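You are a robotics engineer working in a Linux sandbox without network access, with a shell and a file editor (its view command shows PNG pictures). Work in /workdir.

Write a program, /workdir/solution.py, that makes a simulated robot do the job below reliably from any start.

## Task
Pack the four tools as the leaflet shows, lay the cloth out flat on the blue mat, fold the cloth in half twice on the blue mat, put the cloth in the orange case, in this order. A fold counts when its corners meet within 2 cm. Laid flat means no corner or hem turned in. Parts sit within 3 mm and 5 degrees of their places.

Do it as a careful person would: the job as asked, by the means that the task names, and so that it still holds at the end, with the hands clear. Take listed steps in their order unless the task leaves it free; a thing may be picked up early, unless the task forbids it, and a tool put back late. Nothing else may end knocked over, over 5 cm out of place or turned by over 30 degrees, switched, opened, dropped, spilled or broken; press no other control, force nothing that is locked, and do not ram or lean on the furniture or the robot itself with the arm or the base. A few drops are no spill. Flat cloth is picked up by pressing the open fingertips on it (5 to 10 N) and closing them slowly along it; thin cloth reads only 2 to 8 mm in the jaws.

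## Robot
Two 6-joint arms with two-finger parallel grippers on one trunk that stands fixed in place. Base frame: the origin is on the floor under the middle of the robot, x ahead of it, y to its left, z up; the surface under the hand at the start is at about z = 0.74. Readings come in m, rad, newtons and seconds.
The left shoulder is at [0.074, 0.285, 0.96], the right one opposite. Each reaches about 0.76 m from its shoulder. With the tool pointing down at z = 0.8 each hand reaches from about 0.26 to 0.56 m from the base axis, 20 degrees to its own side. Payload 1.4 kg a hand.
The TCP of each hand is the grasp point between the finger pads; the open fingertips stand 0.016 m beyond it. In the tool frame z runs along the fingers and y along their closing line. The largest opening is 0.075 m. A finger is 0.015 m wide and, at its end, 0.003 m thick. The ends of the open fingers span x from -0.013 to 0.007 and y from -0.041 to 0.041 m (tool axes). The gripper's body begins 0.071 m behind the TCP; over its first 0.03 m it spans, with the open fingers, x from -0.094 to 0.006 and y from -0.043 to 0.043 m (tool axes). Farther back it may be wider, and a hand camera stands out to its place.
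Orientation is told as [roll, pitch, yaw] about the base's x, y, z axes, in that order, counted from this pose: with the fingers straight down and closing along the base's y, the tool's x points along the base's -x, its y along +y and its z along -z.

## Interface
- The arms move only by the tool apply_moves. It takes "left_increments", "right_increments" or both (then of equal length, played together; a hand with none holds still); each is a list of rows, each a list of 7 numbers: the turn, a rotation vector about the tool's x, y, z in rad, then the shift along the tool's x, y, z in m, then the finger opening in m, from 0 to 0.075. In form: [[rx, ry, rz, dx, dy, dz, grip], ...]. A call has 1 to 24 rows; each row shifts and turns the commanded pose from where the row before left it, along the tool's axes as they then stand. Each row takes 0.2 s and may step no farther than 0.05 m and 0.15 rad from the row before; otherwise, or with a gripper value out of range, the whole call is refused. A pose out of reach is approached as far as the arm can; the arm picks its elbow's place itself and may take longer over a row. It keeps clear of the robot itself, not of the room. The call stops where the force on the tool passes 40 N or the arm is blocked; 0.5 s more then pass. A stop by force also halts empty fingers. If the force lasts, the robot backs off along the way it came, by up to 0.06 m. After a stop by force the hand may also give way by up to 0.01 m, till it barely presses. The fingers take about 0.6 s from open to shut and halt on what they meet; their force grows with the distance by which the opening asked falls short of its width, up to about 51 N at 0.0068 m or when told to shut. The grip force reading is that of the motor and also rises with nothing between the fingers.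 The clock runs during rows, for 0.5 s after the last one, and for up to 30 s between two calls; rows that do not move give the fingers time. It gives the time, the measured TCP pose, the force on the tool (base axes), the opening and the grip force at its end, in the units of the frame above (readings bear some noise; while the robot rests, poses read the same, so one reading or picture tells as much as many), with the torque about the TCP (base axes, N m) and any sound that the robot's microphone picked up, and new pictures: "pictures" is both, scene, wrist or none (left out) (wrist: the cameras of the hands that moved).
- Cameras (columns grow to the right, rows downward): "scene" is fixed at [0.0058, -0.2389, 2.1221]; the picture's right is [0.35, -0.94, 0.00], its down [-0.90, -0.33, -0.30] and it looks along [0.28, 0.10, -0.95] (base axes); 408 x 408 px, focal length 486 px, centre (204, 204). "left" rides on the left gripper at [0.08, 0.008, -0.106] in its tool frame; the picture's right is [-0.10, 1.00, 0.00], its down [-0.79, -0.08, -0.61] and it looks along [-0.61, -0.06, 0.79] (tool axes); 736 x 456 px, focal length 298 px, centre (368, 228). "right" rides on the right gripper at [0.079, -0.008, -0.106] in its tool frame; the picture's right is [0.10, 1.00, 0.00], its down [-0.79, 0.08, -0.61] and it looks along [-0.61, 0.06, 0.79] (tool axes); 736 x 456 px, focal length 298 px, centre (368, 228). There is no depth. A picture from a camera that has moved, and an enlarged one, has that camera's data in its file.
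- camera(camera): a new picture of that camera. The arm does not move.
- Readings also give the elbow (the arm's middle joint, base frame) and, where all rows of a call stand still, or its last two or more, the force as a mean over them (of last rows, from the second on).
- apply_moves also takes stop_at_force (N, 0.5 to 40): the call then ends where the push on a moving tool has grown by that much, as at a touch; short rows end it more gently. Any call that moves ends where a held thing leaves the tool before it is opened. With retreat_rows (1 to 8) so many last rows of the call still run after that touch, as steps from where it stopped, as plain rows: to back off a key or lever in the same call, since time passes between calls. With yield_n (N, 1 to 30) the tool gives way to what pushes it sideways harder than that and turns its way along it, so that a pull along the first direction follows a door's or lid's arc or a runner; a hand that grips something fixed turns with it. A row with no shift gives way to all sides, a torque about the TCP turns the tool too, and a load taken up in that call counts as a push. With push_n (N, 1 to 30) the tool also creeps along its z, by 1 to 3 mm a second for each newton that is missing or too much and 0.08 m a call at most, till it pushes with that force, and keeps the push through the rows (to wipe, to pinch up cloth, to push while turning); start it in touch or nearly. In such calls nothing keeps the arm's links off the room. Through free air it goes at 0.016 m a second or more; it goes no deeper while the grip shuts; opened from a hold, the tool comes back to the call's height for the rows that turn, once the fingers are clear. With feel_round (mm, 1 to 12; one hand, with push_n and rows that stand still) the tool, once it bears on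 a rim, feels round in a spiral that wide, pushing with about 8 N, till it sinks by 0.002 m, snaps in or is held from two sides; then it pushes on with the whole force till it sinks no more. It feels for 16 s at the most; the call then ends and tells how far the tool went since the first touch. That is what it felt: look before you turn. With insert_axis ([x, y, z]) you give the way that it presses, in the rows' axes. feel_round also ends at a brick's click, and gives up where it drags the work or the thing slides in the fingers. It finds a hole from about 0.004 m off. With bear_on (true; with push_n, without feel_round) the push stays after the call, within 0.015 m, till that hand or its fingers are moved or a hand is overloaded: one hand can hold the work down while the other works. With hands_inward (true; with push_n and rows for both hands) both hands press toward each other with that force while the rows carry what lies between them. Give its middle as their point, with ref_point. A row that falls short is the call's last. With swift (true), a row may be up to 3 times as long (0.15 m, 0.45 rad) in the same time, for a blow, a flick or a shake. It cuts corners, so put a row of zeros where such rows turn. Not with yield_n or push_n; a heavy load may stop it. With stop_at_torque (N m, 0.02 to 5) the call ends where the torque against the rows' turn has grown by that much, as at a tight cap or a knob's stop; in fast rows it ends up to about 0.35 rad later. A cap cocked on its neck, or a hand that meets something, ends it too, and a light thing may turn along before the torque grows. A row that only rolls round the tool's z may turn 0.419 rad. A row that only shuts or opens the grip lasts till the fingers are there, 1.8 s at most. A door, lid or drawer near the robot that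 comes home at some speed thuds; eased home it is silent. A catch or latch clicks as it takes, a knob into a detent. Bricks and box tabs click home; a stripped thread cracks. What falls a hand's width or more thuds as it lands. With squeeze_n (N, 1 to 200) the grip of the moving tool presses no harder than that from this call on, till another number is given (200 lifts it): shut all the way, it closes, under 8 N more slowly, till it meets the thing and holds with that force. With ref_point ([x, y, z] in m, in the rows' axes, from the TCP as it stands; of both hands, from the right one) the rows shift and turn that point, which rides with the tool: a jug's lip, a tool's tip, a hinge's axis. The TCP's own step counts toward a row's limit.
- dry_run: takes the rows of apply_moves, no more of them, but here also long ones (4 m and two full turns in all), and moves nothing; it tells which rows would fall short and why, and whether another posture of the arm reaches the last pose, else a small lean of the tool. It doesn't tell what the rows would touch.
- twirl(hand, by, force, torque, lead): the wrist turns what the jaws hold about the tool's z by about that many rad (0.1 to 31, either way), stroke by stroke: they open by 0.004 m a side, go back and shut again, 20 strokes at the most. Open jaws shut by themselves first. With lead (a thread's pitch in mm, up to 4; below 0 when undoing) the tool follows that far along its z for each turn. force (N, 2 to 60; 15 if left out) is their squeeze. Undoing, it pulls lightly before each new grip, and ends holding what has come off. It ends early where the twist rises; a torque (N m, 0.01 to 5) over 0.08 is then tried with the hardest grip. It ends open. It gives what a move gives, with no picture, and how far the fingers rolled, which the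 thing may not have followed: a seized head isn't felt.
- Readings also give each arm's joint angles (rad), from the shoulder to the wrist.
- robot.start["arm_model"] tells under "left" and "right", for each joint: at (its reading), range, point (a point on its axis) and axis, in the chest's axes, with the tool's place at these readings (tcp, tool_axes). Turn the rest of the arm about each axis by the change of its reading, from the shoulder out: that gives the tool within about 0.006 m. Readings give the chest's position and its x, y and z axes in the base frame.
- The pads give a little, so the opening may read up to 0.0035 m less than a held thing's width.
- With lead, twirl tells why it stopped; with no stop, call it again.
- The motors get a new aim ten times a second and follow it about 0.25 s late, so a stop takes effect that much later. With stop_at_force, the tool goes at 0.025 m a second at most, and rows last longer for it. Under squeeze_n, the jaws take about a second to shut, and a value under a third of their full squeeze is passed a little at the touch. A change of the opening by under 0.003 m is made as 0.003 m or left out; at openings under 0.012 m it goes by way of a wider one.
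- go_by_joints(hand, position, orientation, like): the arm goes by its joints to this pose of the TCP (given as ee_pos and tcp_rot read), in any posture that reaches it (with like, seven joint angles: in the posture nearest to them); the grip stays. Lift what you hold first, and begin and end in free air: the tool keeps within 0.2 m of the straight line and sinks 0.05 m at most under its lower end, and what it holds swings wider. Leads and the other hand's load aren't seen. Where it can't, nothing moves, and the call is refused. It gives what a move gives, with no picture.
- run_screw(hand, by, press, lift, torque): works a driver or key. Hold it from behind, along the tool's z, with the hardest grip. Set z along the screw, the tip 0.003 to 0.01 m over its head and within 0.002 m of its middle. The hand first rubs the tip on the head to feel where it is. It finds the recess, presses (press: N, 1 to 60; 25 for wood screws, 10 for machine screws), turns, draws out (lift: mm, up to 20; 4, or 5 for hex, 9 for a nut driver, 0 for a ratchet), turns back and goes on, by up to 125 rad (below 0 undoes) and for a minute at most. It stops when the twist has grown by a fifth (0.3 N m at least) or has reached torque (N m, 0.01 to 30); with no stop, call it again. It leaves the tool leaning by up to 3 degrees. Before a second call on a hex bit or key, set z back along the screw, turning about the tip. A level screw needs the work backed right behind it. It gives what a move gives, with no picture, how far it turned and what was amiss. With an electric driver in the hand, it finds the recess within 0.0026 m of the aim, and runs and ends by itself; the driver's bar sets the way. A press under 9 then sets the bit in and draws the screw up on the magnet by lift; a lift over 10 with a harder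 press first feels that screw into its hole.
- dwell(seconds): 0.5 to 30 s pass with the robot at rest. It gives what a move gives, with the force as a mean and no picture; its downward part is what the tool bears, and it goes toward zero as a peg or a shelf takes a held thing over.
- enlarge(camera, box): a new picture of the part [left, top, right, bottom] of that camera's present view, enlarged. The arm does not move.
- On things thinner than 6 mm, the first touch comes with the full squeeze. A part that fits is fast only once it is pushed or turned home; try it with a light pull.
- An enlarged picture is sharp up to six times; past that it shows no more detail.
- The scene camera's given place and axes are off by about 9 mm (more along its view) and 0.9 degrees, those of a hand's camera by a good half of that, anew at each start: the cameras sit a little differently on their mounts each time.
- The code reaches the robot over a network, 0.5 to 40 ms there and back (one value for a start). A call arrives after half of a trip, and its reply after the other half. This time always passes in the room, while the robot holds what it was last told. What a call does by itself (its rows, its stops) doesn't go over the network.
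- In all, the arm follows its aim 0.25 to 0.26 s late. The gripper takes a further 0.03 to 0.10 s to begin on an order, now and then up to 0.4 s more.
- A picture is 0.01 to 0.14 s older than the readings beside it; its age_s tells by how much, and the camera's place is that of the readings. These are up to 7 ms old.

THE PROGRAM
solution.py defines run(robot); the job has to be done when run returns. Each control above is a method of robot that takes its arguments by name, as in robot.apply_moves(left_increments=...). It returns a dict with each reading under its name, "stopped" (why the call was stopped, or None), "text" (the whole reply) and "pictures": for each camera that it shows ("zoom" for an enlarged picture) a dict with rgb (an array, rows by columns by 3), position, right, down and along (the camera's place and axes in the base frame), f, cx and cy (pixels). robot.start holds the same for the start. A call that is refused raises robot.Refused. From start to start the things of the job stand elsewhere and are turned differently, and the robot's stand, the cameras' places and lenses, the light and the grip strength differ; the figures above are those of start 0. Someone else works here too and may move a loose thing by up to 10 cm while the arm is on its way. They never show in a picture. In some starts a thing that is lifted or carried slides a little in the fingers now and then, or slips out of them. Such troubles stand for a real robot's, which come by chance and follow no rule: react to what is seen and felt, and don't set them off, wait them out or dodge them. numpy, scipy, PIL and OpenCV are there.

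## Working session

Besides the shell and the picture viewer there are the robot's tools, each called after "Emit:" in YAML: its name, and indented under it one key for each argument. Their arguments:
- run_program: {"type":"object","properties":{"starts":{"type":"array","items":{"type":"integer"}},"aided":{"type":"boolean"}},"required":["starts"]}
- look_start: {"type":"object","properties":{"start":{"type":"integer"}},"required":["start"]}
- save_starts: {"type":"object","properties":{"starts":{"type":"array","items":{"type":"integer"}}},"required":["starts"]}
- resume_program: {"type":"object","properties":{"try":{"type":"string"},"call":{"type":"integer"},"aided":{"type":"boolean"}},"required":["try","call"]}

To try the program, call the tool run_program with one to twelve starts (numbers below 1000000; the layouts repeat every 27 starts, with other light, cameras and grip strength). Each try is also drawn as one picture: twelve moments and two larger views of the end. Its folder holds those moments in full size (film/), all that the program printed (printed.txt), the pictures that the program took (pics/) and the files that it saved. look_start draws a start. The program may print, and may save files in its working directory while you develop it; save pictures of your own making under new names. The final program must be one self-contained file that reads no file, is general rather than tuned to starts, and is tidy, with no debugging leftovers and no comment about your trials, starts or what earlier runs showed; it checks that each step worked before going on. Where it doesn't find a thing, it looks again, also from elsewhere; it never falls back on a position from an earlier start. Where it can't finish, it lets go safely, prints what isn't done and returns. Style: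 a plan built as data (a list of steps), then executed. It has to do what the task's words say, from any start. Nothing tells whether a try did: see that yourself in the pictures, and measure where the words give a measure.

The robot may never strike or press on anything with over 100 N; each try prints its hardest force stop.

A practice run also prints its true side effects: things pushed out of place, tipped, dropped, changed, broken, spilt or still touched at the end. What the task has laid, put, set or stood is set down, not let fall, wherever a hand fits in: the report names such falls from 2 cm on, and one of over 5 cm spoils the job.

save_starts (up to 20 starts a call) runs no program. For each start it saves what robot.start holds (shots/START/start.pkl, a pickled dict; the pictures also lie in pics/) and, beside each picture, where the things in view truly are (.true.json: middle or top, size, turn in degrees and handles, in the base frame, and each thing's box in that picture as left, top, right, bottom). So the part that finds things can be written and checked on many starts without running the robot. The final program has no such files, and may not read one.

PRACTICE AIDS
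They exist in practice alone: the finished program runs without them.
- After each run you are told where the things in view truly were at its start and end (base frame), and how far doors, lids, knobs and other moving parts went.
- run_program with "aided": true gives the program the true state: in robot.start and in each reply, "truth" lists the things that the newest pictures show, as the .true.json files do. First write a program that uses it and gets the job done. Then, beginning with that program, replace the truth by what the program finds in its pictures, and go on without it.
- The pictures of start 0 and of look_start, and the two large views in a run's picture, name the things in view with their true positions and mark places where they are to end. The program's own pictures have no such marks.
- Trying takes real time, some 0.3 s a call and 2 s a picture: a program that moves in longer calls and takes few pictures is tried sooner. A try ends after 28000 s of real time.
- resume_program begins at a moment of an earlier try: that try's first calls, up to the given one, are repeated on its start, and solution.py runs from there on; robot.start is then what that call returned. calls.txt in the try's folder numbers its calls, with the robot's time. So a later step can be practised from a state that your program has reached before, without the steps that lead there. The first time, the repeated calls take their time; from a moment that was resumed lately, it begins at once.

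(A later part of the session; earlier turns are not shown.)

```bash
cd /workdir/dev && cat src/70_cloth.py
```

```text
# ------------------------------------------------------- handling the cloth

HEM = 0.008
WIDE, FIRM = 0.044, 18.0
PINCH_TRIES = ((0.042, FIRM), (WIDE, FIRM), (0.052, FIRM))
# Places (x, y to the hand's side, z) and headings from which the hands watch a mat whose middle is at x = 0.41.
WATCHES = ((0.285, 0.115, 1.0, 0.0), (0.50, 0.14, 0.92, -1.5))


class Pinch:
    """A place to take the cloth, closing along a line give or take play.

    From a side, the outer finger stands just inside spot and does all the closing; else spot is their middle.
    The fingers may stand up to leeway from there so as to be wholly on the cloth.
    """

    def __init__(self, hand, spot, closing, wide_side=(0, 0), from_side=False, play=0.5, leeway=0.012, tilt=0.0):
        self.hand, self.spot, self.closing, self.wide_side = hand, spot, closing, np.asarray(wide_side)
        self.from_side, self.play, self.leeway, self.tilt = from_side, play, leeway, tilt

    def middle(self, width):
        return self.spot + self.from_side * self.closing * (width / 2 + HEM)

    def pose(self, middle, heading, tilt):
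        R = aim(heading, tilt)
        return at(np.broadcast_to(middle, R.shape[:-2] + (2,)), MAT_Z + TOE * np.abs(np.sin(tilt))) - TIP * R[..., 2], R

    def draw(self, R, width):
        """The hand's shift while it closes, which leaves the inner finger and the cloth under it at rest."""
        return self.from_side * np.sign(R[..., :2, 1] @ self.closing)[..., None] * R[..., 1] * width / 2

    def awkwardness(self, heading, tilt):
        turn = wrap(heading - bearing(left_of(self.closing)), np.pi)
        return (0.4 * (turn / self.play) ** 2 + (tilt - self.tilt) ** 2
                + 0.5 * (norm(self.wide_side) - along(heading) @ self.wide_side))


def plan_pinches(rig, sheet, pinches, width=PINCH_TRIES[0][0], stroke=(0.0, 0.0), force=10.0):
    """Poses by hand for one pinch or for two at once; None if there is no room for them."""
    middles = [pinch.middle(width) for pinch in pinches]

    def poses(angles):
        return {pinch.hand: pinch.pose(middles[k], *parts(angles[..., k, :])) for k, pinch in enumerate(pinches)}

    def lack(angles):
        postures, commands = {}, {}
        for pinch, (p, R) in zip(pinches, poses(angles).values()):
            arm = rig.arms[pinch.hand]
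            q = arm.joints_for(np.array([p + 0.035 * UP, p, p + pinch.draw(R, width) + at(stroke, 0.0)]), R)
            postures[pinch.hand], commands[pinch.hand] = q, np.concatenate([q[:1], arm.strained(q[1:], -force * UP)])
        return rig.lack(postures, width, gap=0.014, slack=0.05, commands=commands).max(0)

    def cost(angles):
        return 6 * lack(angles) ** 2 + sum(pinch.awkwardness(*parts(angles[..., k, :])) for k, pinch in enumerate(pinches))

    choices = [[(bearing(pinch.closing) + side * np.pi / 2, tilt) for side in (-1, 1) for tilt in (-0.45, -0.2, 0, 0.2, 0.45)]
               for pinch in pinches]
    best = minimise(cost, list(itertools.product(*choices)), [[pinch.play, 0.2] for pinch in pinches], count=60)
    middles = [middle + sheet.footing(pose, width, pinch.leeway)
               for middle, pinch, pose in zip(middles, pinches, poses(best).values())]
    if lack(best) > 0.6:
        best = minimise(cost, [best], 0.08, rounds=3, count=60)
    DBG.log("plan", np.round(np.degrees(best)).tolist(), round(lack(best), 2), round(cost(best), 2))  #dbg
    return poses(best) if lack(best) < 0.8 and cost(best) < 7 else None


def press_down(rig, poses, newtons, exactly=False):
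    """From just above, set the fingertips down at poses and press; exactly, by trial touches that show how far they miss."""
    def pressing(force):
        return {hand: (*rig.arms[hand].pressing(p - misses[hand], R, force), None) for hand, (p, R) in poses.items()}

    def descent():
        return [{hand: (p - misses[hand] + height * UP, R, None) for hand, (p, R) in poses.items()}
                for height in (0.014, 0.004)] + [pressing(3.0)]

    misses, stops = dict.fromkeys(poses, np.zeros(3)), None
    for _ in range(2 * exactly):
        rig.trace(descent(), step=0.02, rest=1)
        errors = {hand: at(rig.arms[hand].pose[0] - p, 0.0) for hand, (p, R) in poses.items()}
        DBG.log("touch", {h: np.round(e[:2] * 1000, 1).tolist() for h, e in errors.items()})  #dbg
        if max(map(norm, errors.values())) < 0.0023:
            stops = []
            break
        misses = {hand: misses[hand] + 0.9 * np.clip(errors[hand], -0.012, 0.012) for hand in poses}
    rig.trace((descent() if stops is None else stops) + [pressing(newtons)], step=0.02, rest=1)
    DBG.log("pressed", newtons, {h: np.round((rig.arms[h].pose[0] - poses[h][0]) * 1000).tolist() for h in poses})  #dbg


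def close_on_cloth(rig, poses, draws, width, force):
    """Shut the pressing fingers; if the robot stops, press again before going on."""
    def pressing(shares, grip):
        return {hand: (*rig.arms[hand].pressing(p + shares[hand] * draws[hand], R, force, 100 * draws[hand]), grip)
                for hand, (p, R) in poses.items()}

    poses = {hand: (at(rig.arms[hand].pose[0], p[2]), R) for hand, (p, R) in poses.items()}
    for _ in range(3):
        rows = 1 + int(max(rig.arms[hand].grip for hand in poses) / 0.0065) * any(draw.any() for draw in draws.values())
        if rig.trace([pressing(dict.fromkeys(poses, 1.0), 0.0)], rows=rows, rest=2):
            break
        rig.trace([pressing({hand: 1 - rig.arms[hand].grip / width for hand in poses}, None)], rows=2)
    DBG.log("shut", {h: (rig.arms[h].opening, np.round((rig.arms[h].pose[0] - poses[h][0] - draws[h]) * 1000).tolist()) for h in poses})  #dbg


def take_cloth(rig, sheet, pinches, tries=PINCH_TRIES, exactly=False):
    """Pinch the cloth and lift it a little."""
    for width, force in tries:
        poses = plan_pinches(rig, sheet, pinches, width, force=force)
        if poses is None:
            break
        rig.travel({hand: (p + 0.035 * UP, R, width) for hand, (p, R) in poses.items()}, rest=1)
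        sheet = sheet.trimmed([rig.look(hand, learn=False) for hand in poses], 0.94 if exactly else 0.5)
        for pinch in pinches:
            p, R = poses[pinch.hand]
            poses[pinch.hand] = p + at(sheet.footing((p, R), width, pinch.leeway), 0.0), R
        press_down(rig, poses, force, exactly)
        close_on_cloth(rig, poses, {pinch.hand: pinch.draw(poses[pinch.hand][1], width) for pinch in pinches}, width, force)
        rig.shift(poses, 0.025 * UP, step=0.02, rest=1)
        DBG.log("PINCH", width, {h: (rig.arms[h].opening, np.round(np.degrees(attitude(R)[:2])).tolist(), np.round(p[:2], 3).tolist()) for h, (p, R) in poses.items()})  #dbg
        pinches = [pinch for pinch in pinches if not rig.arms[pinch.hand].holding]
        if not pinches:
            return
    raise Trouble("the cloth could not be pinched")


def carry_cloth(rig, stops, **options):
    """Take the cloth through stops of {hand: (fingertips, heading)}."""
    rig.carry([{hand: (tip, (heading, 0, 0)) for hand, (tip, heading) in stop.items()} for stop in stops], **options)
    if not all(rig.arms[hand].holding for hand in stops[0]):
        raise Trouble("the cloth slipped out of the fingers")


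def run_up(rig, end, way, depth):
    """Where the hands begin to draw out a hanging cloth along the base's x axis."""
    return np.array([np.clip(end[0] - way[0] * (depth + 0.06), 0.235, rig.mat[0] + 0.21), end[1]])


def lay_out(rig, depth, start, end, across, doubled=False):
    """Let the cloth hang to a depth between the hands, and draw it out while their middle goes from start to end.

    The left hand ends to the across side. A doubled cloth is lifted clear before it is moved; any other is pulled taut.
    """
    def hands_line():
        return (rig.arms["left"].tip - rig.arms["right"].tip)[:2]

    def stop(point, span, share=1.0):
        half = at(along(bearing(line) + share * turn) * span / 2, 0.0)
        return {hand: (point + SIDE[hand] * half, headings[hand] + share * turn) for hand in SIDE}

    middle, line = (rig.arms["left"].tip + rig.arms["right"].tip) / 2, hands_line()
    turn = wrap(bearing(across) - bearing(line))
    headings = {hand: attitude(arm.pose[1])[0] for hand, arm in rig.arms.items()}
    span, top, floor, stops = norm(line), MAT_Z + depth + 0.045, 0.024, []
    if doubled:
        span, middle[2], floor = span + 0.004, top - 0.015, 0.011
        stops = [stop(middle, span, 0.0)]
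    for u in np.linspace(0.15, 1, 6):
        point = at(middle[:2] + (start - middle[:2]) * u ** 2, middle[2] + (top - middle[2]) * np.sin(u * np.pi / 2))
        stops.append(stop(point, span, min(1.0, 1.3 * u)))
    carry_cloth(rig, stops, rest=2)
    for _ in range(0 if doubled else 4):
        span = norm(hands_line()) + 0.055
        carry_cloth(rig, [stop(at(start, top), span)], step=0.012, rest=1)
        DBG.log("stretch", round(span, 3), round(norm(hands_line()), 3))  #dbg
        if span - norm(hands_line()) > 0.024 or span > 1.4 * CLOTH:
            span = norm(hands_line()) + 0.016
            break
    DBG.cloth("hung")  #dbg
    carry_cloth(rig, [stop(at(start + share * (end - start), MAT_Z + z), span) for share, z in (
        (0.0, depth + 0.02), (0.3, 0.72 * depth), (0.6, 0.36 * depth + floor / 3), (0.87, floor + 0.006), (1.0, floor))],
        step=0.028)
    DBG.cloth("laid")  #dbg
    return norm(hands_line())


def topple_ridge(rig, hands, outward, **options):
    """Open so that the inner finger stays and then brushes the pinched ridge over."""
    rig.shift(hands, at(0.02 * outward, 0.003), grip=0.04, rows=4, rest=1, **options)
    rig.shift(hands, at(0.025 * outward, 0.006), at(0.03 * outward, 0.06), step=0.018, **options)
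    DBG.cloth("released")  #dbg


def press_hem_flat(rig, sheet, outward, width=0.046, force=6.0):
    """Set the pinched corners down, press them, and open while drawing them outward."""
    stroke = (width / 2 + 0.012) * outward
    starts = {hand: arm.tip[:2] - 0.012 * outward for hand, arm in rig.arms.items()}
    poses = plan_pinches(rig, sheet, [Pinch(hand, start + stroke, outward, -8 * rig.arms[hand].pose[1][:2, 0], play=0.6, leeway=0.0)
                                      for hand, start in starts.items()], width)
    if poses is None:
        return topple_ridge(rig, SIDE, outward)
    rig.trace([{hand: (*rig.arms[hand].pressing(p - at(stroke, 0.0), R, force), 0.0) for hand, (p, R) in poses.items()}],
              step=0.012, rest=1)
    rig.trace([{hand: (*rig.arms[hand].pressing(p, R, force, 2.0 * outward), width) for hand, (p, R) in poses.items()}],
              rows=8, rest=2)
    rig.shift(SIDE, 0.06 * UP, step=0.025)
    DBG.cloth("released")  #dbg


def unpinch(rig, width=0.044):
    """Set pinched ridges down and spread them again."""
    poses = {hand: arm.pressing(arm.pose[0] + (MAT_Z + 0.004 - arm.tip[2]) * UP, arm.pose[1], 5.0)
             for hand, arm in rig.arms.items() if arm.holding}
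    if poses:
        rig.trace([{hand: (*pose, None) for hand, pose in poses.items()}], step=0.015)
        rig.trace([{hand: (*pose, width) for hand, pose in poses.items()}], rows=5, rest=1)
        rig.shift(poses, 0.05 * UP)


def lift_hands(rig, hands):
    for hand in hands:
        if rig.arms[hand].tip[2] < MAT_Z + 0.05:
            rig.shift([hand], (MAT_Z + 0.085 - rig.arms[hand].tip[2]) * UP)


def put_cloth_down(rig):
    """Lower whatever the hands still hold of the cloth onto the mat, and let go."""
    rig.recover()
    holding = {hand: arm for hand, arm in rig.arms.items() if arm.holding}
    lift_hands(rig, [hand for hand in SIDE if hand not in holding])
    if any(arm.tip[2] > MAT_Z + 0.05 for arm in holding.values()):
        for hand in SIDE.keys() - holding:
            rig.park(hand)
        middle = np.mean([arm.tip[:2] for arm in holding.values()], 0)
        shift = site_on_mat(rig, np.maximum(middle, [0.36, -1.0]), 0.1) - middle
        rig.carry([{hand: (arm.tip + share * at(shift, MAT_Z + 0.02 - arm.tip[2]), (attitude(arm.pose[1])[0], 0, 0))
                    for hand, arm in holding.items()} for share in (0.25, 0.5, 0.75, 1.0)])
    unpinch(rig)


def patch_of_table(middle, half_x, half_y):
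    spots = at(middle, MAT_Z) + box(np.linspace(-half_x, half_x, 5), np.linspace(-half_y, half_y, 5), (0,))
    return spots[spots[:, 0] > 0.19]


def complete_sheet(rig, views, hands):
    """The cloth's outline, with more views of whatever part of it is hidden."""
    sheet = Sheet(views)
    for _ in range(2):
        if len(sheet.hidden) < 12:
            break
        spots = at(sheet.hidden[::len(sheet.hidden) // 12], MAT_Z)
        hand = min(hands, key=lambda h: norm(spots.mean(0) - shoulder(h)))
        sheet = Sheet(sheet.views + [rig.survey(hand, spots, (0.25, 0.45), upright=2)])
    return sheet


def watch_mat(rig):
    """The cloth's outline as both hands see it from above the mat's near side and from above its far corners."""
    views = []
    for x, aside, z, heading in sorted(WATCHES, key=lambda watch: abs(watch[0] - rig.arms["left"].tip[0])):
        x += (rig.mat[0] - 0.41) * 3 * (x - 0.285)
        wishes = {hand: ([x, 0.8 * rig.mat[1] + side * aside, z], (side * heading, 0, 0)) for hand, side in SIDE.items()}
        poses, _ = rig.posed(wishes, {hand: (None, aim(*angles)) for hand, (_, angles) in wishes.items()}, OPEN, gap=0.03)
        rig.travel({hand: (*pose, None) for hand, pose in poses.items()}, rest=1)
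        views += [rig.look(hand) for hand in SIDE]
    try:
        return complete_sheet(rig, views, SIDE)
    except Trouble:
        return find_cloth(rig)


def watch_patch(rig, hand, patch):
    """The cloth's outline on a patch of the table, from two sides."""
    view = rig.survey(hand, patch, (0.25, 0.45), upright=2)
    return Sheet([view, rig.survey(hand, patch, (0.25, 0.45), upright=2, away_from=[view.p])])


def find_cloth(rig):
    """Look for the cloth beside the mat, on it and in the case."""
    for shift in ([0.0, 0.33], [0.0, 0.05], [-0.05, -0.28], [0.1, 0.45], [-0.05, 0.55]):
        hand = "left" if shift[1] > 0 else "right"
        rig.park(OTHER[hand])
        view = rig.survey(hand, patch_of_table(rig.mat[:2] + shift, 0.15, 0.17), (0.3, 0.5), upright=2)
        try:
            rough = Sheet([view])
        except Trouble:
            continue
        spots = at(rough.rim[::len(rough.rim) // 20], MAT_Z)
        return complete_sheet(rig, [view, rig.survey(hand, spots, (0.3, 0.5), upright=2, away_from=[view.p])], [hand])
    raise Trouble("the cloth is nowhere to be seen")


# -------------------------------------------------------- spreading the cloth

def site_on_mat(rig, wanted, half, margin=0.022):
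    """The place nearest to a wanted one at which a thing of some half size lies on the mat."""
    play = np.maximum(MAT_HALF - half - margin, 0)
    return np.clip(wanted, rig.mat[:2] - play, rig.mat[:2] + play)


def cloth_site(rig):
    return site_on_mat(rig, [0.40, max(0.0, 0.02 + rig.mat[1] / 2)], CLOTH / 2)


def hem_pinch(hand, corner, other_end, inward, doubled):
    """A pinch at one end of an edge whose ridge runs along that edge; farther in, it takes only the top layer."""
    deep = 0.022 * (doubled and corner.angle > 1.15)
    way = unit(other_end - corner.point)
    return Pinch(hand, corner.point + (0.014 + deep) * way + deep * inward, inward, 0.3 * way, from_side=True, leeway=0.024)


def lay_by_hem(rig, sheet, way):
    """Lay the cloth, held at both ends of an edge, a little beyond its site. Gives the side that trailed."""
    hem, site = 0.048, cloth_site(rig)
    site[0] = np.clip(site[0] + 0.04 * way[0], 0.36, 0.44)
    end = site + way * (CLOTH / 2 - hem - 0.012)
    lay_out(rig, CLOTH - hem, run_up(rig, end, way, CLOTH - hem), end, left_of(AHEAD))
    press_hem_flat(rig, sheet, way)
    return -way


def fetch_cloth(rig, sheet):
    """Lift the cloth straight up from in or beside the case, and draw it out on the mat."""
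    rig.park("left")
    spots = sheet.spots(sheet.mask)[::20]
    room = np.min([block.distance(at(spots, MAT_Z + 0.01)) for block in rig.blocks[CASE.name]], 0)
    spot = spots[np.minimum(room - 0.03, sheet.depth(spots) - 0.01).argmax()]
    take_cloth(rig, sheet, [Pinch("right", spot, left_of(AHEAD), 0.5 * AHEAD, play=1.5)])
    x, y = 0.36, rig.mat[1]
    carry_cloth(rig, [{"right": (tip, 0.3)} for tip in (at(spot, 0.9), at(spot, 1.0), (0.34, spot[1], 1.14), (x, y - 0.1, 1.14),
                                                       (x, y - 0.03, 0.98), (x, y + 0.08, 0.8))])
    put_cloth_down(rig)


def open_crumple(rig, sheet, tried):
    """Find an edge of a crumpled cloth and lay it out by that edge. Gives the side that trailed.

    Drawn out by a tip, the cloth ends in a corner; spread between tip and corner, a third corner trails.
    """
    rig.park("right")
    tips = sorted(sheet.corners(), key=lambda c: min(c.flaw, 0.9 + 0.5 * c.angle) - 8 * norm(c.point - sheet.middle)
                  + sum(norm(c.point - spot) < 0.03 for spot in tried))
    pinches = (Pinch("left", tip.point + 0.02 * tip.inward, left_of(tip.inward), -0.3 * tip.inward, play=1.0) for tip in tips)
    pinch = next((pinch for pinch in pinches if plan_pinches(rig, sheet, [pinch])), None)
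    if pinch is None:
        raise Trouble("no tip of the cloth is in reach")
    tried.append(pinch.spot)
    take_cloth(rig, sheet, [pinch], ((0.040, 10.0),) + PINCH_TRIES[1:])
    left, y = rig.arms["left"], max(rig.mat[1] - 0.17, -0.13)
    heading = attitude(left.pose[1])[0]
    carry_cloth(rig, [{"left": stop} for stop in (
        (at(left.tip, 0.86), heading), ((0.18 + left.tip[0] / 2, left.tip[1], 1.02), heading / 2),
        ((0.36, (left.tip[1] + y) / 2, 1.13), 0.0), ((0.33, y + 0.04, 1.16), -0.3), ((0.32, y, 1.15), -0.4))], rest=2)
    carry_cloth(rig, [{"left": stop} for stop in (
        ((0.34, y + 0.07, 1.09), -0.2), ((0.38, y + 0.19, 0.99), 0.3), ((0.42, y + 0.3, 0.87), 0.8), ((0.45, y + 0.39, 0.77), 1.2))])
    DBG.cloth("drawn")  #dbg

    sheet = watch_patch(rig, "right", patch_of_table([0.35, y + 0.1], 0.09, 0.11))
    tail = Corner(sheet, int(norm(sheet.rim - left.tip[:2]).argmax()))
    side = int(tail.lengths[1] > tail.lengths[0])
    edge = tail.stretches[side]
    spot = edge[min(len(edge) - 8, 25)] if len(edge) > 20 else tail.point
    inward = unit(unit(left.tip[:2] - spot) + (1 - 2 * side) * left_of(unit(edge[-1] - edge[0])))
    take_cloth(rig, sheet, [Pinch("right", spot + 0.02 * inward, left_of(inward), play=1.2, leeway=0.016)])
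    y = max(rig.mat[1] + 0.03, 0.02)
    end = np.array([0.30, y])
    span = lay_out(rig, 0.22, run_up(rig, end, -AHEAD, 0.22), end, left_of(AHEAD))
    topple_ridge(rig, ["right"], -AHEAD)

    sheet = watch_patch(rig, "right", patch_of_table([0.46, y], 0.09, 0.13))
    corners = [c for c in sheet.corners() if norm(c.point - left.tip[:2]) > 0.15] or sheet.corners()
    apex = max(corners, key=lambda c: c.point[0] - 0.015 * min(c.flaw, 2) + 0.2 * min(norm(c.point - left.tip[:2]), CLOTH))
    DBG.log("apex", round(span, 3), np.round(apex.point, 3), round(apex.flaw, 1))  #dbg
    inward = left_of(unit(left.tip[:2] - apex.point))
    take_cloth(rig, sheet, [hem_pinch("right", apex, left.tip[:2], inward, span > 1.12 * CLOTH)])
    return lay_by_hem(rig, sheet, AHEAD)


def likely_edges(sheet, trailing):
    """Pairs of corners, with the cloth on their left, likeliest to be the ends of an edge first; not the one just held."""
    hindmost = (sheet.rim @ trailing).max()
    edges = []
    for first, second in itertools.permutations(sheet.corners(), 2):
        ends = np.array([first.point, second.point])
        length, inward = norm(ends[1] - ends[0]), left_of(unit(ends[1] - ends[0]))
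        beyond = ((ends[0] - sheet.rim) @ inward).max()
        doubt = (2 * abs(length - CLOTH) + 1.2 * beyond + 0.02 * (min(first.flaw, 2.5) + min(second.flaw, 2.5))
                 + 0.1 * (hindmost - ends @ trailing).sum() + 0.015 * abs(inward[1]) * (sheet.area > 0.8))
        if length > 0.19 and doubt < 0.3 and inward @ trailing < 0.7:
            edges.append((doubt, first, second))
    return [edge[1:] for edge in sorted(edges, key=lambda edge: edge[0])]


def lay_by_edge(rig, sheet, trailing, doubled):
    """Lift the cloth by both ends of an edge and lay it on its site. Gives the side that trailed, or None."""
    for ends in likely_edges(sheet, trailing)[:4]:
        inward = left_of(unit(ends[1].point - ends[0].point))
        shares = [(("right", "left"), AHEAD), (("left", "right"), -AHEAD)][::1 if inward[0] < 0 else -1]
        for hands, way in shares[:1 if abs(inward[0]) > 0.6 else 2]:
            pinches = [hem_pinch(hands[k], ends[k], ends[1 - k].point, inward, doubled) for k in (0, 1)]
            if plan_pinches(rig, sheet, pinches, force=FIRM):
                DBG.log("edge", np.round([c.point for c in ends], 3).tolist(), doubled, way[0])  #dbg
                take_cloth(rig, sheet, pinches)
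                return lay_by_hem(rig, sheet, way)
    return None


def slide_cloth(rig, sheet, stroke, width=0.07, force=4.5):
    """Press on the edge that faces a way and draw the cloth along, which unrolls what is turned under behind.

    Tells whether the hands had room for it.
    """
    way = unit(stroke)
    right, left = sheet.quad(way)[1:3]
    shares = ({hand: 0.5 + 0.28 * side * np.sign(way[0]) for hand, side in SIDE.items()} if abs(way[0]) > 0.7
              else {"left" if way[1] > 0 else "right": 0.5})
    poses = plan_pinches(rig, sheet, [Pinch(hand, right + share * (left - right) - 0.016 * way, unit(left - right), play=0.4, leeway=0.03)
                                      for hand, share in shares.items()], width, stroke + 0.02 * way, force)
    DBG.log("slide", np.round(stroke, 3), poses is not None)  #dbg
    if poses is None:
        return False
    rig.travel({hand: (p + 0.035 * UP, R, width) for hand, (p, R) in poses.items()})
    press_down(rig, poses, force)
    rig.trace([{hand: (*rig.arms[hand].pressing(p + at(stroke, 0.0), R, force, 0.9 * force * way), None)
                for hand, (p, R) in poses.items()}], step=0.012, rest=1)
    DBG.log("stroke", round(norm(stroke), 3), [round((rig.arms[h].pose[0] - p)[:2] @ way, 3) for h, (p, R) in poses.items()])  #dbg
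    rig.shift(poses, 0.04 * UP, step=0.025)
    DBG.cloth("stroked")  #dbg
    return True


def room_on_mat(rig, sheet, way):
    """How far the cloth can slide along one of the base's axes before it leaves the mat or comes under the trunk."""
    border = place((0, 0, -rig.mat[2]), sheet.rim - rig.mat[:2]) @ way
    room = np.abs(way) @ MAT_HALF - 0.003 - border.max()
    return min(room, sheet.rim[:, 0].min() - 0.195) if way[0] < 0 else room


def unevenness(sheet):
    """How far the outline is from a whole square; up to one, the cloth lies flat."""
    lengths, dents, bulges = sheet.sides()
    return max((1 - sheet.area) / 0.035, (CLOTH - lengths.min()) / 0.014, dents.max() / 0.009, bulges.max() / 0.013)


def lies_square(sheet):
    """Whether the cloth lies open and along the mat's sides, but for a hem or a corner."""
    lengths, frame = sheet.sides()[0], sheet.frame()
    return (sheet.area > 0.8 and lengths.min() > CLOTH - 0.075 and lengths.max() < CLOTH + 0.03
            and abs(bearing(frame[1] - frame[0])) < 0.3)


def centring_stroke(rig, sheet):
    """The slide that brings a flat cloth onto its site, or None if it lies well there."""
    offset = cloth_site(rig) - sheet.middle
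    for way in (AHEAD, -AHEAD, left_of(AHEAD), -left_of(AHEAD)):
        if room_on_mat(rig, sheet, -way) < 0 or offset @ way > 0.045:
            return np.clip(offset @ way + 0.005, 0.025, 0.06) * way
    return None


def smoothing_stroke(rig, sheet, trailing):
    """The slide that unrolls most: away from the hem that was held, or from a side's hem if the cloth is too narrow."""
    square, (_, dents, bulges) = sheet.square(), sheet.sides()
    short, narrow = CLOTH - norm(np.roll(square, -1, 0) - square).reshape(2, 2).mean(0)
    way = trailing
    if narrow > max(short, 0.012):
        way = left_of(AHEAD) * (1 if dents[0] + bulges[0] > dents[2] + bulges[2] else -1)
    way = way if room_on_mat(rig, sheet, way) > 0.018 else -way
    DBG.log("smooth", round(short, 3), round(narrow, 3), way)  #dbg
    return min(room_on_mat(rig, sheet, way) + 0.004, 0.055) * way


class Spreading:
    """What has been done to the cloth since it was last a crumple."""

    def __init__(self, rig):
        self.rig, self.tips, self.areas = rig, [], []
        self.trailing, self.just_laid, self.slides = -AHEAD, False, 0

    def slide(self, sheet, stroke):
        self.just_laid, self.slides = False, self.slides + 1
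        if stroke[0]:
            self.trailing = unit(stroke)
        return slide_cloth(self.rig, sheet, stroke)

    def lay(self, sheet):
        """Lay the cloth by an edge; where that has led nowhere, start afresh from a tip."""
        areas, hint = self.areas + [sheet.area], self.trailing * self.just_laid
        self.areas, self.just_laid, self.slides, trailing = areas, False, 0, None
        if sheet.middle[1] < self.rig.mat[1] - 0.13:
            return fetch_cloth(self.rig, sheet)
        stuck = len(areas) > 3 and sheet.area < min(0.6, max(areas[:-3]) + 0.05)
        if (np.abs(sheet.middle - self.rig.mat[:2]) < MAT_HALF).all() and not stuck:
            trailing = lay_by_edge(self.rig, sheet, hint, len(areas) > 1 and sheet.area < min(0.62, areas[-2] + 0.04))
        if trailing is None:
            self.areas, trailing = [], open_crumple(self.rig, sheet, self.tips)
        self.trailing, self.just_laid = trailing, True


def spread_cloth(rig):
    """Lay the cloth out and smooth it, again and again if need be, till its outline is a whole square on the mat."""
    spreading, look = Spreading(rig), find_cloth if rig.sheet is None else watch_mat
    for turn in range(30):
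        try:
            rig.sheet = sheet = look(rig)
            look, stroke = watch_mat, None
            DBG.checkpoint(sheet_views=[v.n for v in sheet.views], spreading={k: v for k, v in vars(spreading).items() if k != "rig"})  #dbg
            if lies_square(sheet) and unevenness(sheet) < 1 + max(turn - 12, 0) / 25:
                stroke = centring_stroke(rig, sheet)
                if stroke is None:
                    DBG.log("FLAT"); DBG.cloth("flat")  #dbg
                    return
            elif lies_square(sheet) and spreading.slides < 4:
                stroke = smoothing_stroke(rig, sheet, spreading.trailing)
            if stroke is None or spreading.slides > 6 or not spreading.slide(sheet, stroke):
                spreading.lay(sheet)
        except Trouble as trouble:
            DBG.log("TROUBLE", trouble, where(trouble))  #dbg
            put_cloth_down(rig)
    raise Trouble("the cloth does not lie flat")
```

```bash
cd /workdir/dev && cat mock.py | cut -c1-260; cat src/52_bench.py
```

```text
"""Kinematic stand-in: perfect tracking, flat-shaded pictures. Only for catching slips in the code."""
import sys,os,pickle,glob,json,runpy,time,copy
import numpy as np,cv2
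from scipy.spatial.transform import Rotation
import sol as S
def truths(n):
    T={}
    for f in glob.glob(f'/workdir/shots/{n}/pics/*.true.json'):
        j=json.load(open(f));j=j if isinstance(j,list) else j.get('things',j)
        for x in j: T[x['name']]=x
    m=T['blue mat']['top']
    T.setdefault('case leaflet',dict(name='case leaflet',size=[0.42,0.193,0.265],centre=[m[0]+0.34,m[1],0.87],yaw=-90))
    T.setdefault('service case',dict(name='service case',size=[0,0,0.036],centre=[m[0]-0.035,m[1]-0.335,0.758],yaw=-90))
    return T
class Refused(Exception): pass
class Mock:
    Refused=Refused
    def __init__(s,n,aided=True):
        s.start=pickle.load(open(f'/workdir/shots/{n}/start.pkl','rb'));s.T=truths(n);s.t=0;s.aided=aided
        s.arm={h:S.Arm(h,s.start) for h in S.SIDE};s.cmd={h:s.arm[h].reading for h in S.SIDE};s.w={h:0.075 for h in S.SIDE};s.extra=None
        if aided: s.start['truth']=list(s.T.values())
    def pose(s,h):
        p,R=s.cmd[h];a=s.arm[h]
        if len(getattr(s,'held',{}))==2 and s.w['left']==s.w['right']==0:
            d=s.cmd[S.OTHER[h]][0]-p;p=p+S.unit(d)*max(S.norm(d)-0.29,0)/2
        q=S.inverse(h,p,R)
        q0=q;f=0
        for _ in range(12):
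            tp,tR,pts,ax=a.true_pose(q);tip=tp+0.016*tR[:,2];low=tip[2]-0.006*abs(tR[2,0])
            if f==0 and low>=0.7418: break
            J=np.cross(ax,tip-pts)[:,2];f=f+0.7*(0.742-low)/(J*J/S.STIFFNESS).sum();q=q+0.7*(q0+J/S.STIFFNESS*f-q)
        return S.forward(h,q)[:2]
    def reply(s):
        r=dict(stopped=None,time_s=s.t,text='',pictures={})
        if s.aided: r['truth']=list(s.T.values())
        for h in s.cmd:
            p,R=s.pose(h);q=S.inverse(h,p,R)
            r.update({h+'_ee_pos':list(p),h+'_tcp_rot':list(Rotation.from_matrix(R@S.DOWN).as_euler('xyz')),h+'_contact_force':[0,0,0],h+'_opening':max(s.w[h],s.tool[2] if h=='right' and getattr(s,'tool',0) else 0.002),h+'_grip_force':0,h+'_wrist_torque':[0,0,
        return r
    def apply_moves(s,left_increments=None,right_increments=None,**k):
        if left_increments and right_increments: assert len(left_increments)==len(right_increments)
        f=3 if k.get('swift') else 1
        for h,rows in(('left',left_increments),('right',right_increments)):
            if rows is None: continue
            assert 1<=len(rows)<=24;json.dumps(rows);json.dumps(k)
            for r in rows:
                assert S.norm(np.array(r[:3]))<=0.15*f and S.norm(np.array(r[3:6]))<=0.05*f and 0<=r[6]<=0.075,r
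                p,R=s.cmd[h];s.cmd[h]=(p+R@r[3:6],R@S.exp_rot(r[:3]));s.w[h]=r[6]
                if S.joint_room(S.inverse(h,*s.cmd[h]))<-0.01: print('MOCK: out of reach',h,np.round(s.cmd[h][0],3))
        s.cloth()
        s.t+=0.5+0.2*len(left_increments or right_increments)
        return s.reply()
    def things(s):
        T=s.T
        if not hasattr(s,'P'):
            s.P={t.name:S.standing(T.get(t.name,dict(centre=[0.6,-0.5]))['centre'][:2],np.radians(T.get(t.name,dict(yaw=0))['yaw']+90*(t.name!='dusting brush'))) for t in S.TOOLS};s.tool=None
            s.P['service case']=S.standing(np.array(T['service case']['centre'][:2])-[0.037,0],0);s.P['case leaflet']=S.standing(T['case leaflet']['centre'][:2],np.radians(T['case leaflet']['yaw']+90))
        a=s.arm['right'];hand=a.true_pose(S.inverse('right',*s.cmd['right']))[:2]
        if s.tool and s.w['right']>0:
            p,R=s.P[s.tool[0]];s.P[s.tool[0]]=(S.at(p,max(p[2],0.744 if p[1]<s.P['service case'][0][1]+0.1 else 0.742)),R);s.tool=None
        if s.tool: s.P[s.tool[0]]=S.chained(hand,s.tool[1])
        elif s.w['right']==0:
            for t in S.TOOLS:
                p,R=s.P[t.name]
                if S.norm(p+t.height*S.UP-hand[0])<0.01: s.tool=t.name,S.chained(S.inverted(hand),(p,R)),t.widths[int(abs(hand[1][:,1]@R[:,1])>0.5)]
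    def cloth(s):
        s.things()
        r=s.reply();[a.read(r) for a in s.arm.values()];tip={h:s.arm[h].tip for h in S.SIDE};st=s.__dict__.setdefault('held',{})
        if 'cloth' not in s.T or os.environ.get('RECT'): return
        def put(c): s.T['cloth']=dict(s.T['cloth'],own_corners=S.at(np.array(c),0.744).tolist())
        C=np.array(s.T['cloth']['own_corners'])[:,:2];gone=[h for h in st if s.w[h]>0]
        for h in S.SIDE:
            if s.w[h]==0 and tip[h][2]<0.76 and h not in st: st[h]=[tip[h],0]
            if h in st: st[h][1]=max(st[h][1],tip[h][2]);s.top=max(getattr(s,'top',0),tip[h][2])
        if list(st)==['left'] and s.w['left']==0 and st['left'][1]>1.1 and tip['left'][2]<0.8: put(tip['left'][:2]+[[0,0],[-0.03,-0.27],[-0.1,-0.31],[-0.14,-0.24]]) if not getattr(s,'drawn',0) else 0;s.drawn=1
        if len(st)==2 and 0.002<s.w['left']<0.005: pass
        if s.w["left"]==s.w["right"]==0.07 and tip['left'][2]<0.75: put((C.min(0)+C.max(0))/2+S.rectangle([0.154,0.154]))
        if gone:
            mid=sum(tip[h] for h in gone)[:2]/len(gone);d=mid-sum(st[h][0] for h in gone)[:2]/len(gone);lo,hi=C.min(0),C.max(0);c=(lo+hi)/2
            ln=S.unit((tip['left']-tip['right'])[:2]);rect=lambda m,w,hf:put(S.place([*m,S.bearing(w)],S.rectangle(hf)))
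            if gone==['right'] and 'left' in st and st['left'][1]>1.1 and st['right'][1]>0.9:
                put([tip['left'][:2],tip['right'][:2],*[(tip['left']+tip['right'])[:2]/2+[0.2,e] for e in(0,0.001)]]);del st['right'];return
            if len(gone)==2 and st['left'][1]>1.0: put(mid+S.rectangle([0.145,0.154])+[0.135 if mid[0]<0.4 else -0.135,0])
            elif len(gone)==2 and st['left'][1]<0.8: pass
            elif len(gone)==2 and st['left'][1]>0.9: w=-S.left_of(ln);rect(mid-0.065*w,w,[0.077,0.154 if S.norm(tip['left']-tip['right'])>0.2 else 0.077])
            elif gone==['right'] and st['right'][1]>0.79: put(np.array(s.T['service case']['centre'][:2])+[-0.037,0]+S.rectangle([0.075,0.075]))
            st.clear()
    def go_by_joints(s,hand,position,orientation,like=None):
        s.cmd[hand]=(np.array(position),Rotation.from_euler('xyz',orientation).as_matrix()@S.DOWN);return s.reply()
    def dry_run(s,**k): json.dumps(k);return dict(text='ok')
    def dwell(s,seconds): s.t+=seconds;return s.reply()
    def render(s,h,win=None):
        if h=='scene': return s.start['pictures']['scene']
        a=s.arm[h];a.read(s.reply());p,R,_=a.camera(a.q,a.travel);f,cx,cy=297.6,368,228
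        if win is not None: k=736/(win[2]-win[0]);f,cx,cy=f*k,(cx-win[0])*k,(cy-win[1])*k
        pic=dict(rgb=np.full((456,736,3),150,np.uint8),f=f,cx=cx,cy=cy,position=p,right=R[:,0],down=R[:,1],along=R[:,2]);v=S.View(pic,1.0);im=pic['rgb']
        im[v.shadow([S.at(S.rectangle(S.MAT_HALF)+s.T['blue mat']['top'][:2],S.MAT_Z)])]=(40,90,160)
        if 'cloth' in s.T: im[v.shadow([np.array(s.T['cloth']['own_corners'])])]=(200,180,40)
        if s.w[h]==0 and 0.76<a.tip[2]<0.78: im[v.shadow([S.at(a.tip[:2]+S.rectangle([0.03,0.03]),S.MAT_Z)])]=(40,90,160)
        s.things()
        for sh,col in((S.LEAFLET,(170,80,30)),(S.CASE,(170,80,30)),*sorted(zip(S.TOOLS,((20,45,100),(130,30,25),(30,90,45),(60,35,100))),key=lambda x:-S.norm(s.P[x[0].name][0]-p))):
            for c,*solids in sh.layers: im[np.all([v.shadow([S.carried(x,*s.P[sh.name])]) for x in solids],0)]=col if c else (70,70,70)
        if 'cloth' in s.T and np.mean(s.T['cloth']['own_corners'],0)[1]<s.P['service case'][0][1]+0.1: im[v.shadow([np.array(s.T['cloth']['own_corners'])])]=(200,180,40)
        if s.extra: s.extra(v,im)
        im[v.shadow(a.solids(False))]=50
        return pic
    def camera(s,camera): return dict(pictures={camera:s.render(camera)})
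    def enlarge(s,camera,box): return dict(pictures={'zoom':s.render(camera,box)})
def mock_of(n):
    if ':' not in n: return Mock(int(n))
    r,c=n.split(':');m=Mock(int(r.split('start')[1]));st=pickle.load(open(f'/workdir/runs/{r}/state{int(c):04d}.pkl','rb'));m.T.update(st['truth'])
    for h,d in st['arms'].items(): m.cmd[h]=d['command'];m.w[h]=d['grip'];m.arm[h].model=d['model'];m.start[h+'_ee_pos']=d['reading'][0]
    if os.environ.get('RECT'): x0,x1,y0,y1=map(float,os.environ['RECT'].split(','));m.T['cloth']=dict(m.T['cloth'],own_corners=[[x0,y0,.744],[x1,y0,.744],[x1,y1,.744],[x0,y1,.744]])
    if m.T['cloth']['lies_open']<0.35 and not os.environ.get('RECT'): m.T['cloth']=dict(m.T['cloth'],own_corners=S.at(S.place([*m.T['cloth']['centre'][:2],-0.785],S.rectangle([0.076,0.076])),0.744).tolist())
    m.start['time_s']=m.t=st.get('t',0);m.start['truth']=list(m.T.values());return m
if __name__=='__main__':
    os.makedirs('/tmp/mock',exist_ok=True);os.chdir('/tmp/mock')
    for n in sys.argv[1:]:
        for f in glob.glob('/tmp/mock/*'): os.remove(f)
        t=time.time();m=mock_of(n);runpy.run_path('/workdir/solution.py')['run'](m);print(n,'sim',round(m.t),'cpu',round(time.time()-t))
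# ------------------------------------------------------ getting to know the bench

# Places (x, y to the hand's side, z) and attitudes (heading, tilt, spin) from which the mat shows an arm's errors.
CALIBRATION = [(0.41, 0.04, 0.90, 0.27, 0.50, -0.08), (0.35, 0.15, 0.90, 1.16, 0.52, 0.67), (0.36, 0.34, 0.89, -0.09, -0.21, 0.60),
               (0.30, 0.19, 0.95, 1.44, -0.10, 0.42), (0.50, 0.26, 0.95, 0.73, 0.24, 0.95), (0.39, 0.30, 0.90, 1.43, 0.63, -0.62)]


def anchor(rig):
    """Shift the frame, which hangs on the mat's rough pose, so that the shoulders lie where the robot has them."""
    left, right = (arm.model[BASE_SHIFT] for arm in rig.arms.values())
    shift, yaw = -at(left + right, 0.0) / 2, (left - right)[0] / norm(shoulder("left") - shoulder("right"))
    middle = (shoulder("left") + shoulder("right")) / 2
    move = middle + shift - rot_z(yaw) @ middle, rot_z(yaw)
    rig.mat = np.r_[chained(move, standing(rig.mat, 0.0))[0][:2], rig.mat[2] + yaw]
    for arm in rig.arms.values():
        arm.sightings = [(q, travel, *chained(move, (p, R)), *evidence) for q, travel, p, R, *evidence in arm.sightings]
        arm.refit()
    DBG.log("anchor", np.round(shift, 3), round(yaw, 3), np.round(rig.mat, 4))  #dbg


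def fence(rig):
    """Keep the arms out of the walls and of the parts of the table that have not been looked at."""
    def block(middle, half, top, **options):
        return Block((*place(rig.mat, middle), rig.mat[2]), half, top, **options)

    rig.blocks = {"walls": [block((0, -1.112), (1.5, 0.5), 3.0), block((0.99, 0), (0.5, 1.5), 3.0)],
                  "far left": [block((0, 0.62), (0.12, 0.1), 0.77), block((0, 0.9), (0.2, 0.16), 0.86)],
                  "holder": [block((0.16, -0.305), (0.022, 0.034), 0.758)],
                  LEAFLET.name: [block((0.32, 0), (0.1, 0.33), LEAFLET_TOP, lean=0.55)],
                  "unseen": [block((0.2, -0.45), (0.25, 0.24), 0.85)]}


def calibrate(rig):
    """Find the mat, and learn from views of it where the hands and their cameras truly are."""
    views = [View(picture) for picture in rig.robot.start["pictures"].values()]
    for hand in (*SIDE, None):
        rig.mat = find_mat(views)
        if rig.mat is not None:
            break
        if hand is None:
            raise Trouble("the mat is nowhere to be seen")
        rig.park(hand)
        views += [rig.look(hand), View(rig.call("camera", camera="scene")["pictures"]["scene"])]
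    fence(rig)
    x, y, _ = rig.mat
    for hand in SIDE:
        rig.look(hand)
    for hand, side in SIDE.items():
        rig.park(OTHER[hand])
        for ahead, aside, z, heading, tilt, spin in CALIBRATION:
            p = [ahead + 0.5 * (x - 0.41), 0.8 * y + side * aside, z]
            rig.travel({hand: (p, aim(-side * heading, tilt, 0, -side * spin), None)}, rest=1)
            rig.look(hand)
        if len(rig.arms[hand].sightings) < 4:
            raise Trouble("the %s hand's camera does not see the mat well" % hand)
    anchor(rig)
    fence(rig)


def view_of(rig, view, shape, level=0.0, pose=None):
    """A view without what the known tools in front of a thing hide of it."""
    away = norm((pose or rig.poses[shape.name])[0][:2] - view.p[:2])
    front = [tool for tool in TOOLS if tool.name in rig.poses and tool is not shape
             and norm(rig.poses[tool.name][0][:2] - view.p[:2]) < away]
    return view.behind([carried(solid, *rig.poses[tool.name]) for tool in front for solid in tool.solids], level)


def search(rig, shapes, areas, least=2):
    """Look at parts of the table (middle, half size, height) till all the shapes are found. Gives poses and views."""
    views, poses, spots = [], {}, np.zeros((0, 2))
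    rig.set_grip("right", 0.0)
    for middle, half, height in areas:
        sights = at(middle, TABLE_Z) + box(*[np.linspace(-h, h, 4) for h in half], (0, height))
        views.append(rig.survey("right", sights[sights[:, 0] > 0.19], (0.3, 0.55), upright=0.5, lowest=0.92,
                                away_from=[view.p for view in views[-3:]]))
        grid = middle + box(*[np.arange(-h - 0.08, h + 0.08, 0.005) for h in half], (0,))[:, :2]
        spots = np.unique(np.vstack([spots, np.round(grid / 0.005) * 0.005]), axis=0)
        if len(views) >= least:
            poses.update({shape.name: shape.find(views, spots) for shape in shapes if poses.get(shape.name) is None})
            if all(pose is not None for pose in poses.values()):
                return poses, views
    raise Trouble("not to be seen: " + ", ".join(name for name, pose in poses.items() if pose is None))


def note_tool(rig, tool, pose):
    rig.poses[tool.name], rig.blocks[tool.name] = pose, tool.blocks(pose)


def note_case(rig, pose):
    rig.poses[CASE.name] = pose
    where = (*pose[0][:2], bearing(pose[1][:, 0]))
    rig.blocks[CASE.name] = [Block((*place(where, middle), where[2]), half, top) for middle, half, top in CASE_WALLS]
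    for tool in TOOLS:
        if tool.name in rig.packed:
            note_tool(rig, tool, chained(pose, tool.pocket))


def find_leaflet(rig):
    p, R = search(rig, [LEAFLET], 5 * [(rig.mat[:2] + [0.33, 0.0], (0.09, 0.2), 0.15)])[0][LEAFLET.name]
    rig.blocks[LEAFLET.name] = [Block((*p[:2], bearing(R[:, 0])), LEAFLET_HALF, LEAFLET_TOP, radius=0.006, lean=LEAFLET_LEAN)]


def find_case(rig):
    poses, views = search(rig, [CASE], 5 * [(rig.mat[:2] + [-0.04, -0.34], (0.15, 0.13), 0.04)])
    note_case(rig, poses[CASE.name])
    return views


def find_tools(rig):
    """Find the tools that are not yet packed, looking also where the next one was last, and on the mat."""
    tools = [tool for tool in TOOLS if tool.name not in rig.packed]
    bench, mat = (rig.mat[:2] + [0.16, -0.36], (0.28, 0.27), 0.08), (rig.mat[:2] + [0.05, -0.05], (0.2, 0.2), 0.08)
    last = [(rig.poses[tools[0].name][0][:2], (0.12, 0.12), 0.08)] * 2 if tools[0].name in rig.poses else []
    poses, views = search(rig, tools, last + 5 * [bench] + 2 * [mat], len(last) + 3)
    rig.poses.update(poses)
    for tool in tools:
        clear, (p, R) = [view_of(rig, view, tool) for view in views], poses[tool.name]
        fits = ([tool.fit(clear, standing(p, yaw), STANDING, 4.0) for yaw in tool.yaws] if is_upright((p, R))
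                else [tool.fit(clear, (p, R), LYING, 4.0)])
        note_tool(rig, tool, max(fits, key=lambda pose: tool.match(clear, pose).sum()))
        DBG.log("refit", tool.name, np.round(tool.match(clear, rig.poses[tool.name]), 2), DBG.off(tool.name, rig.poses[tool.name]))  #dbg
    rig.blocks.pop("unseen", None)
```

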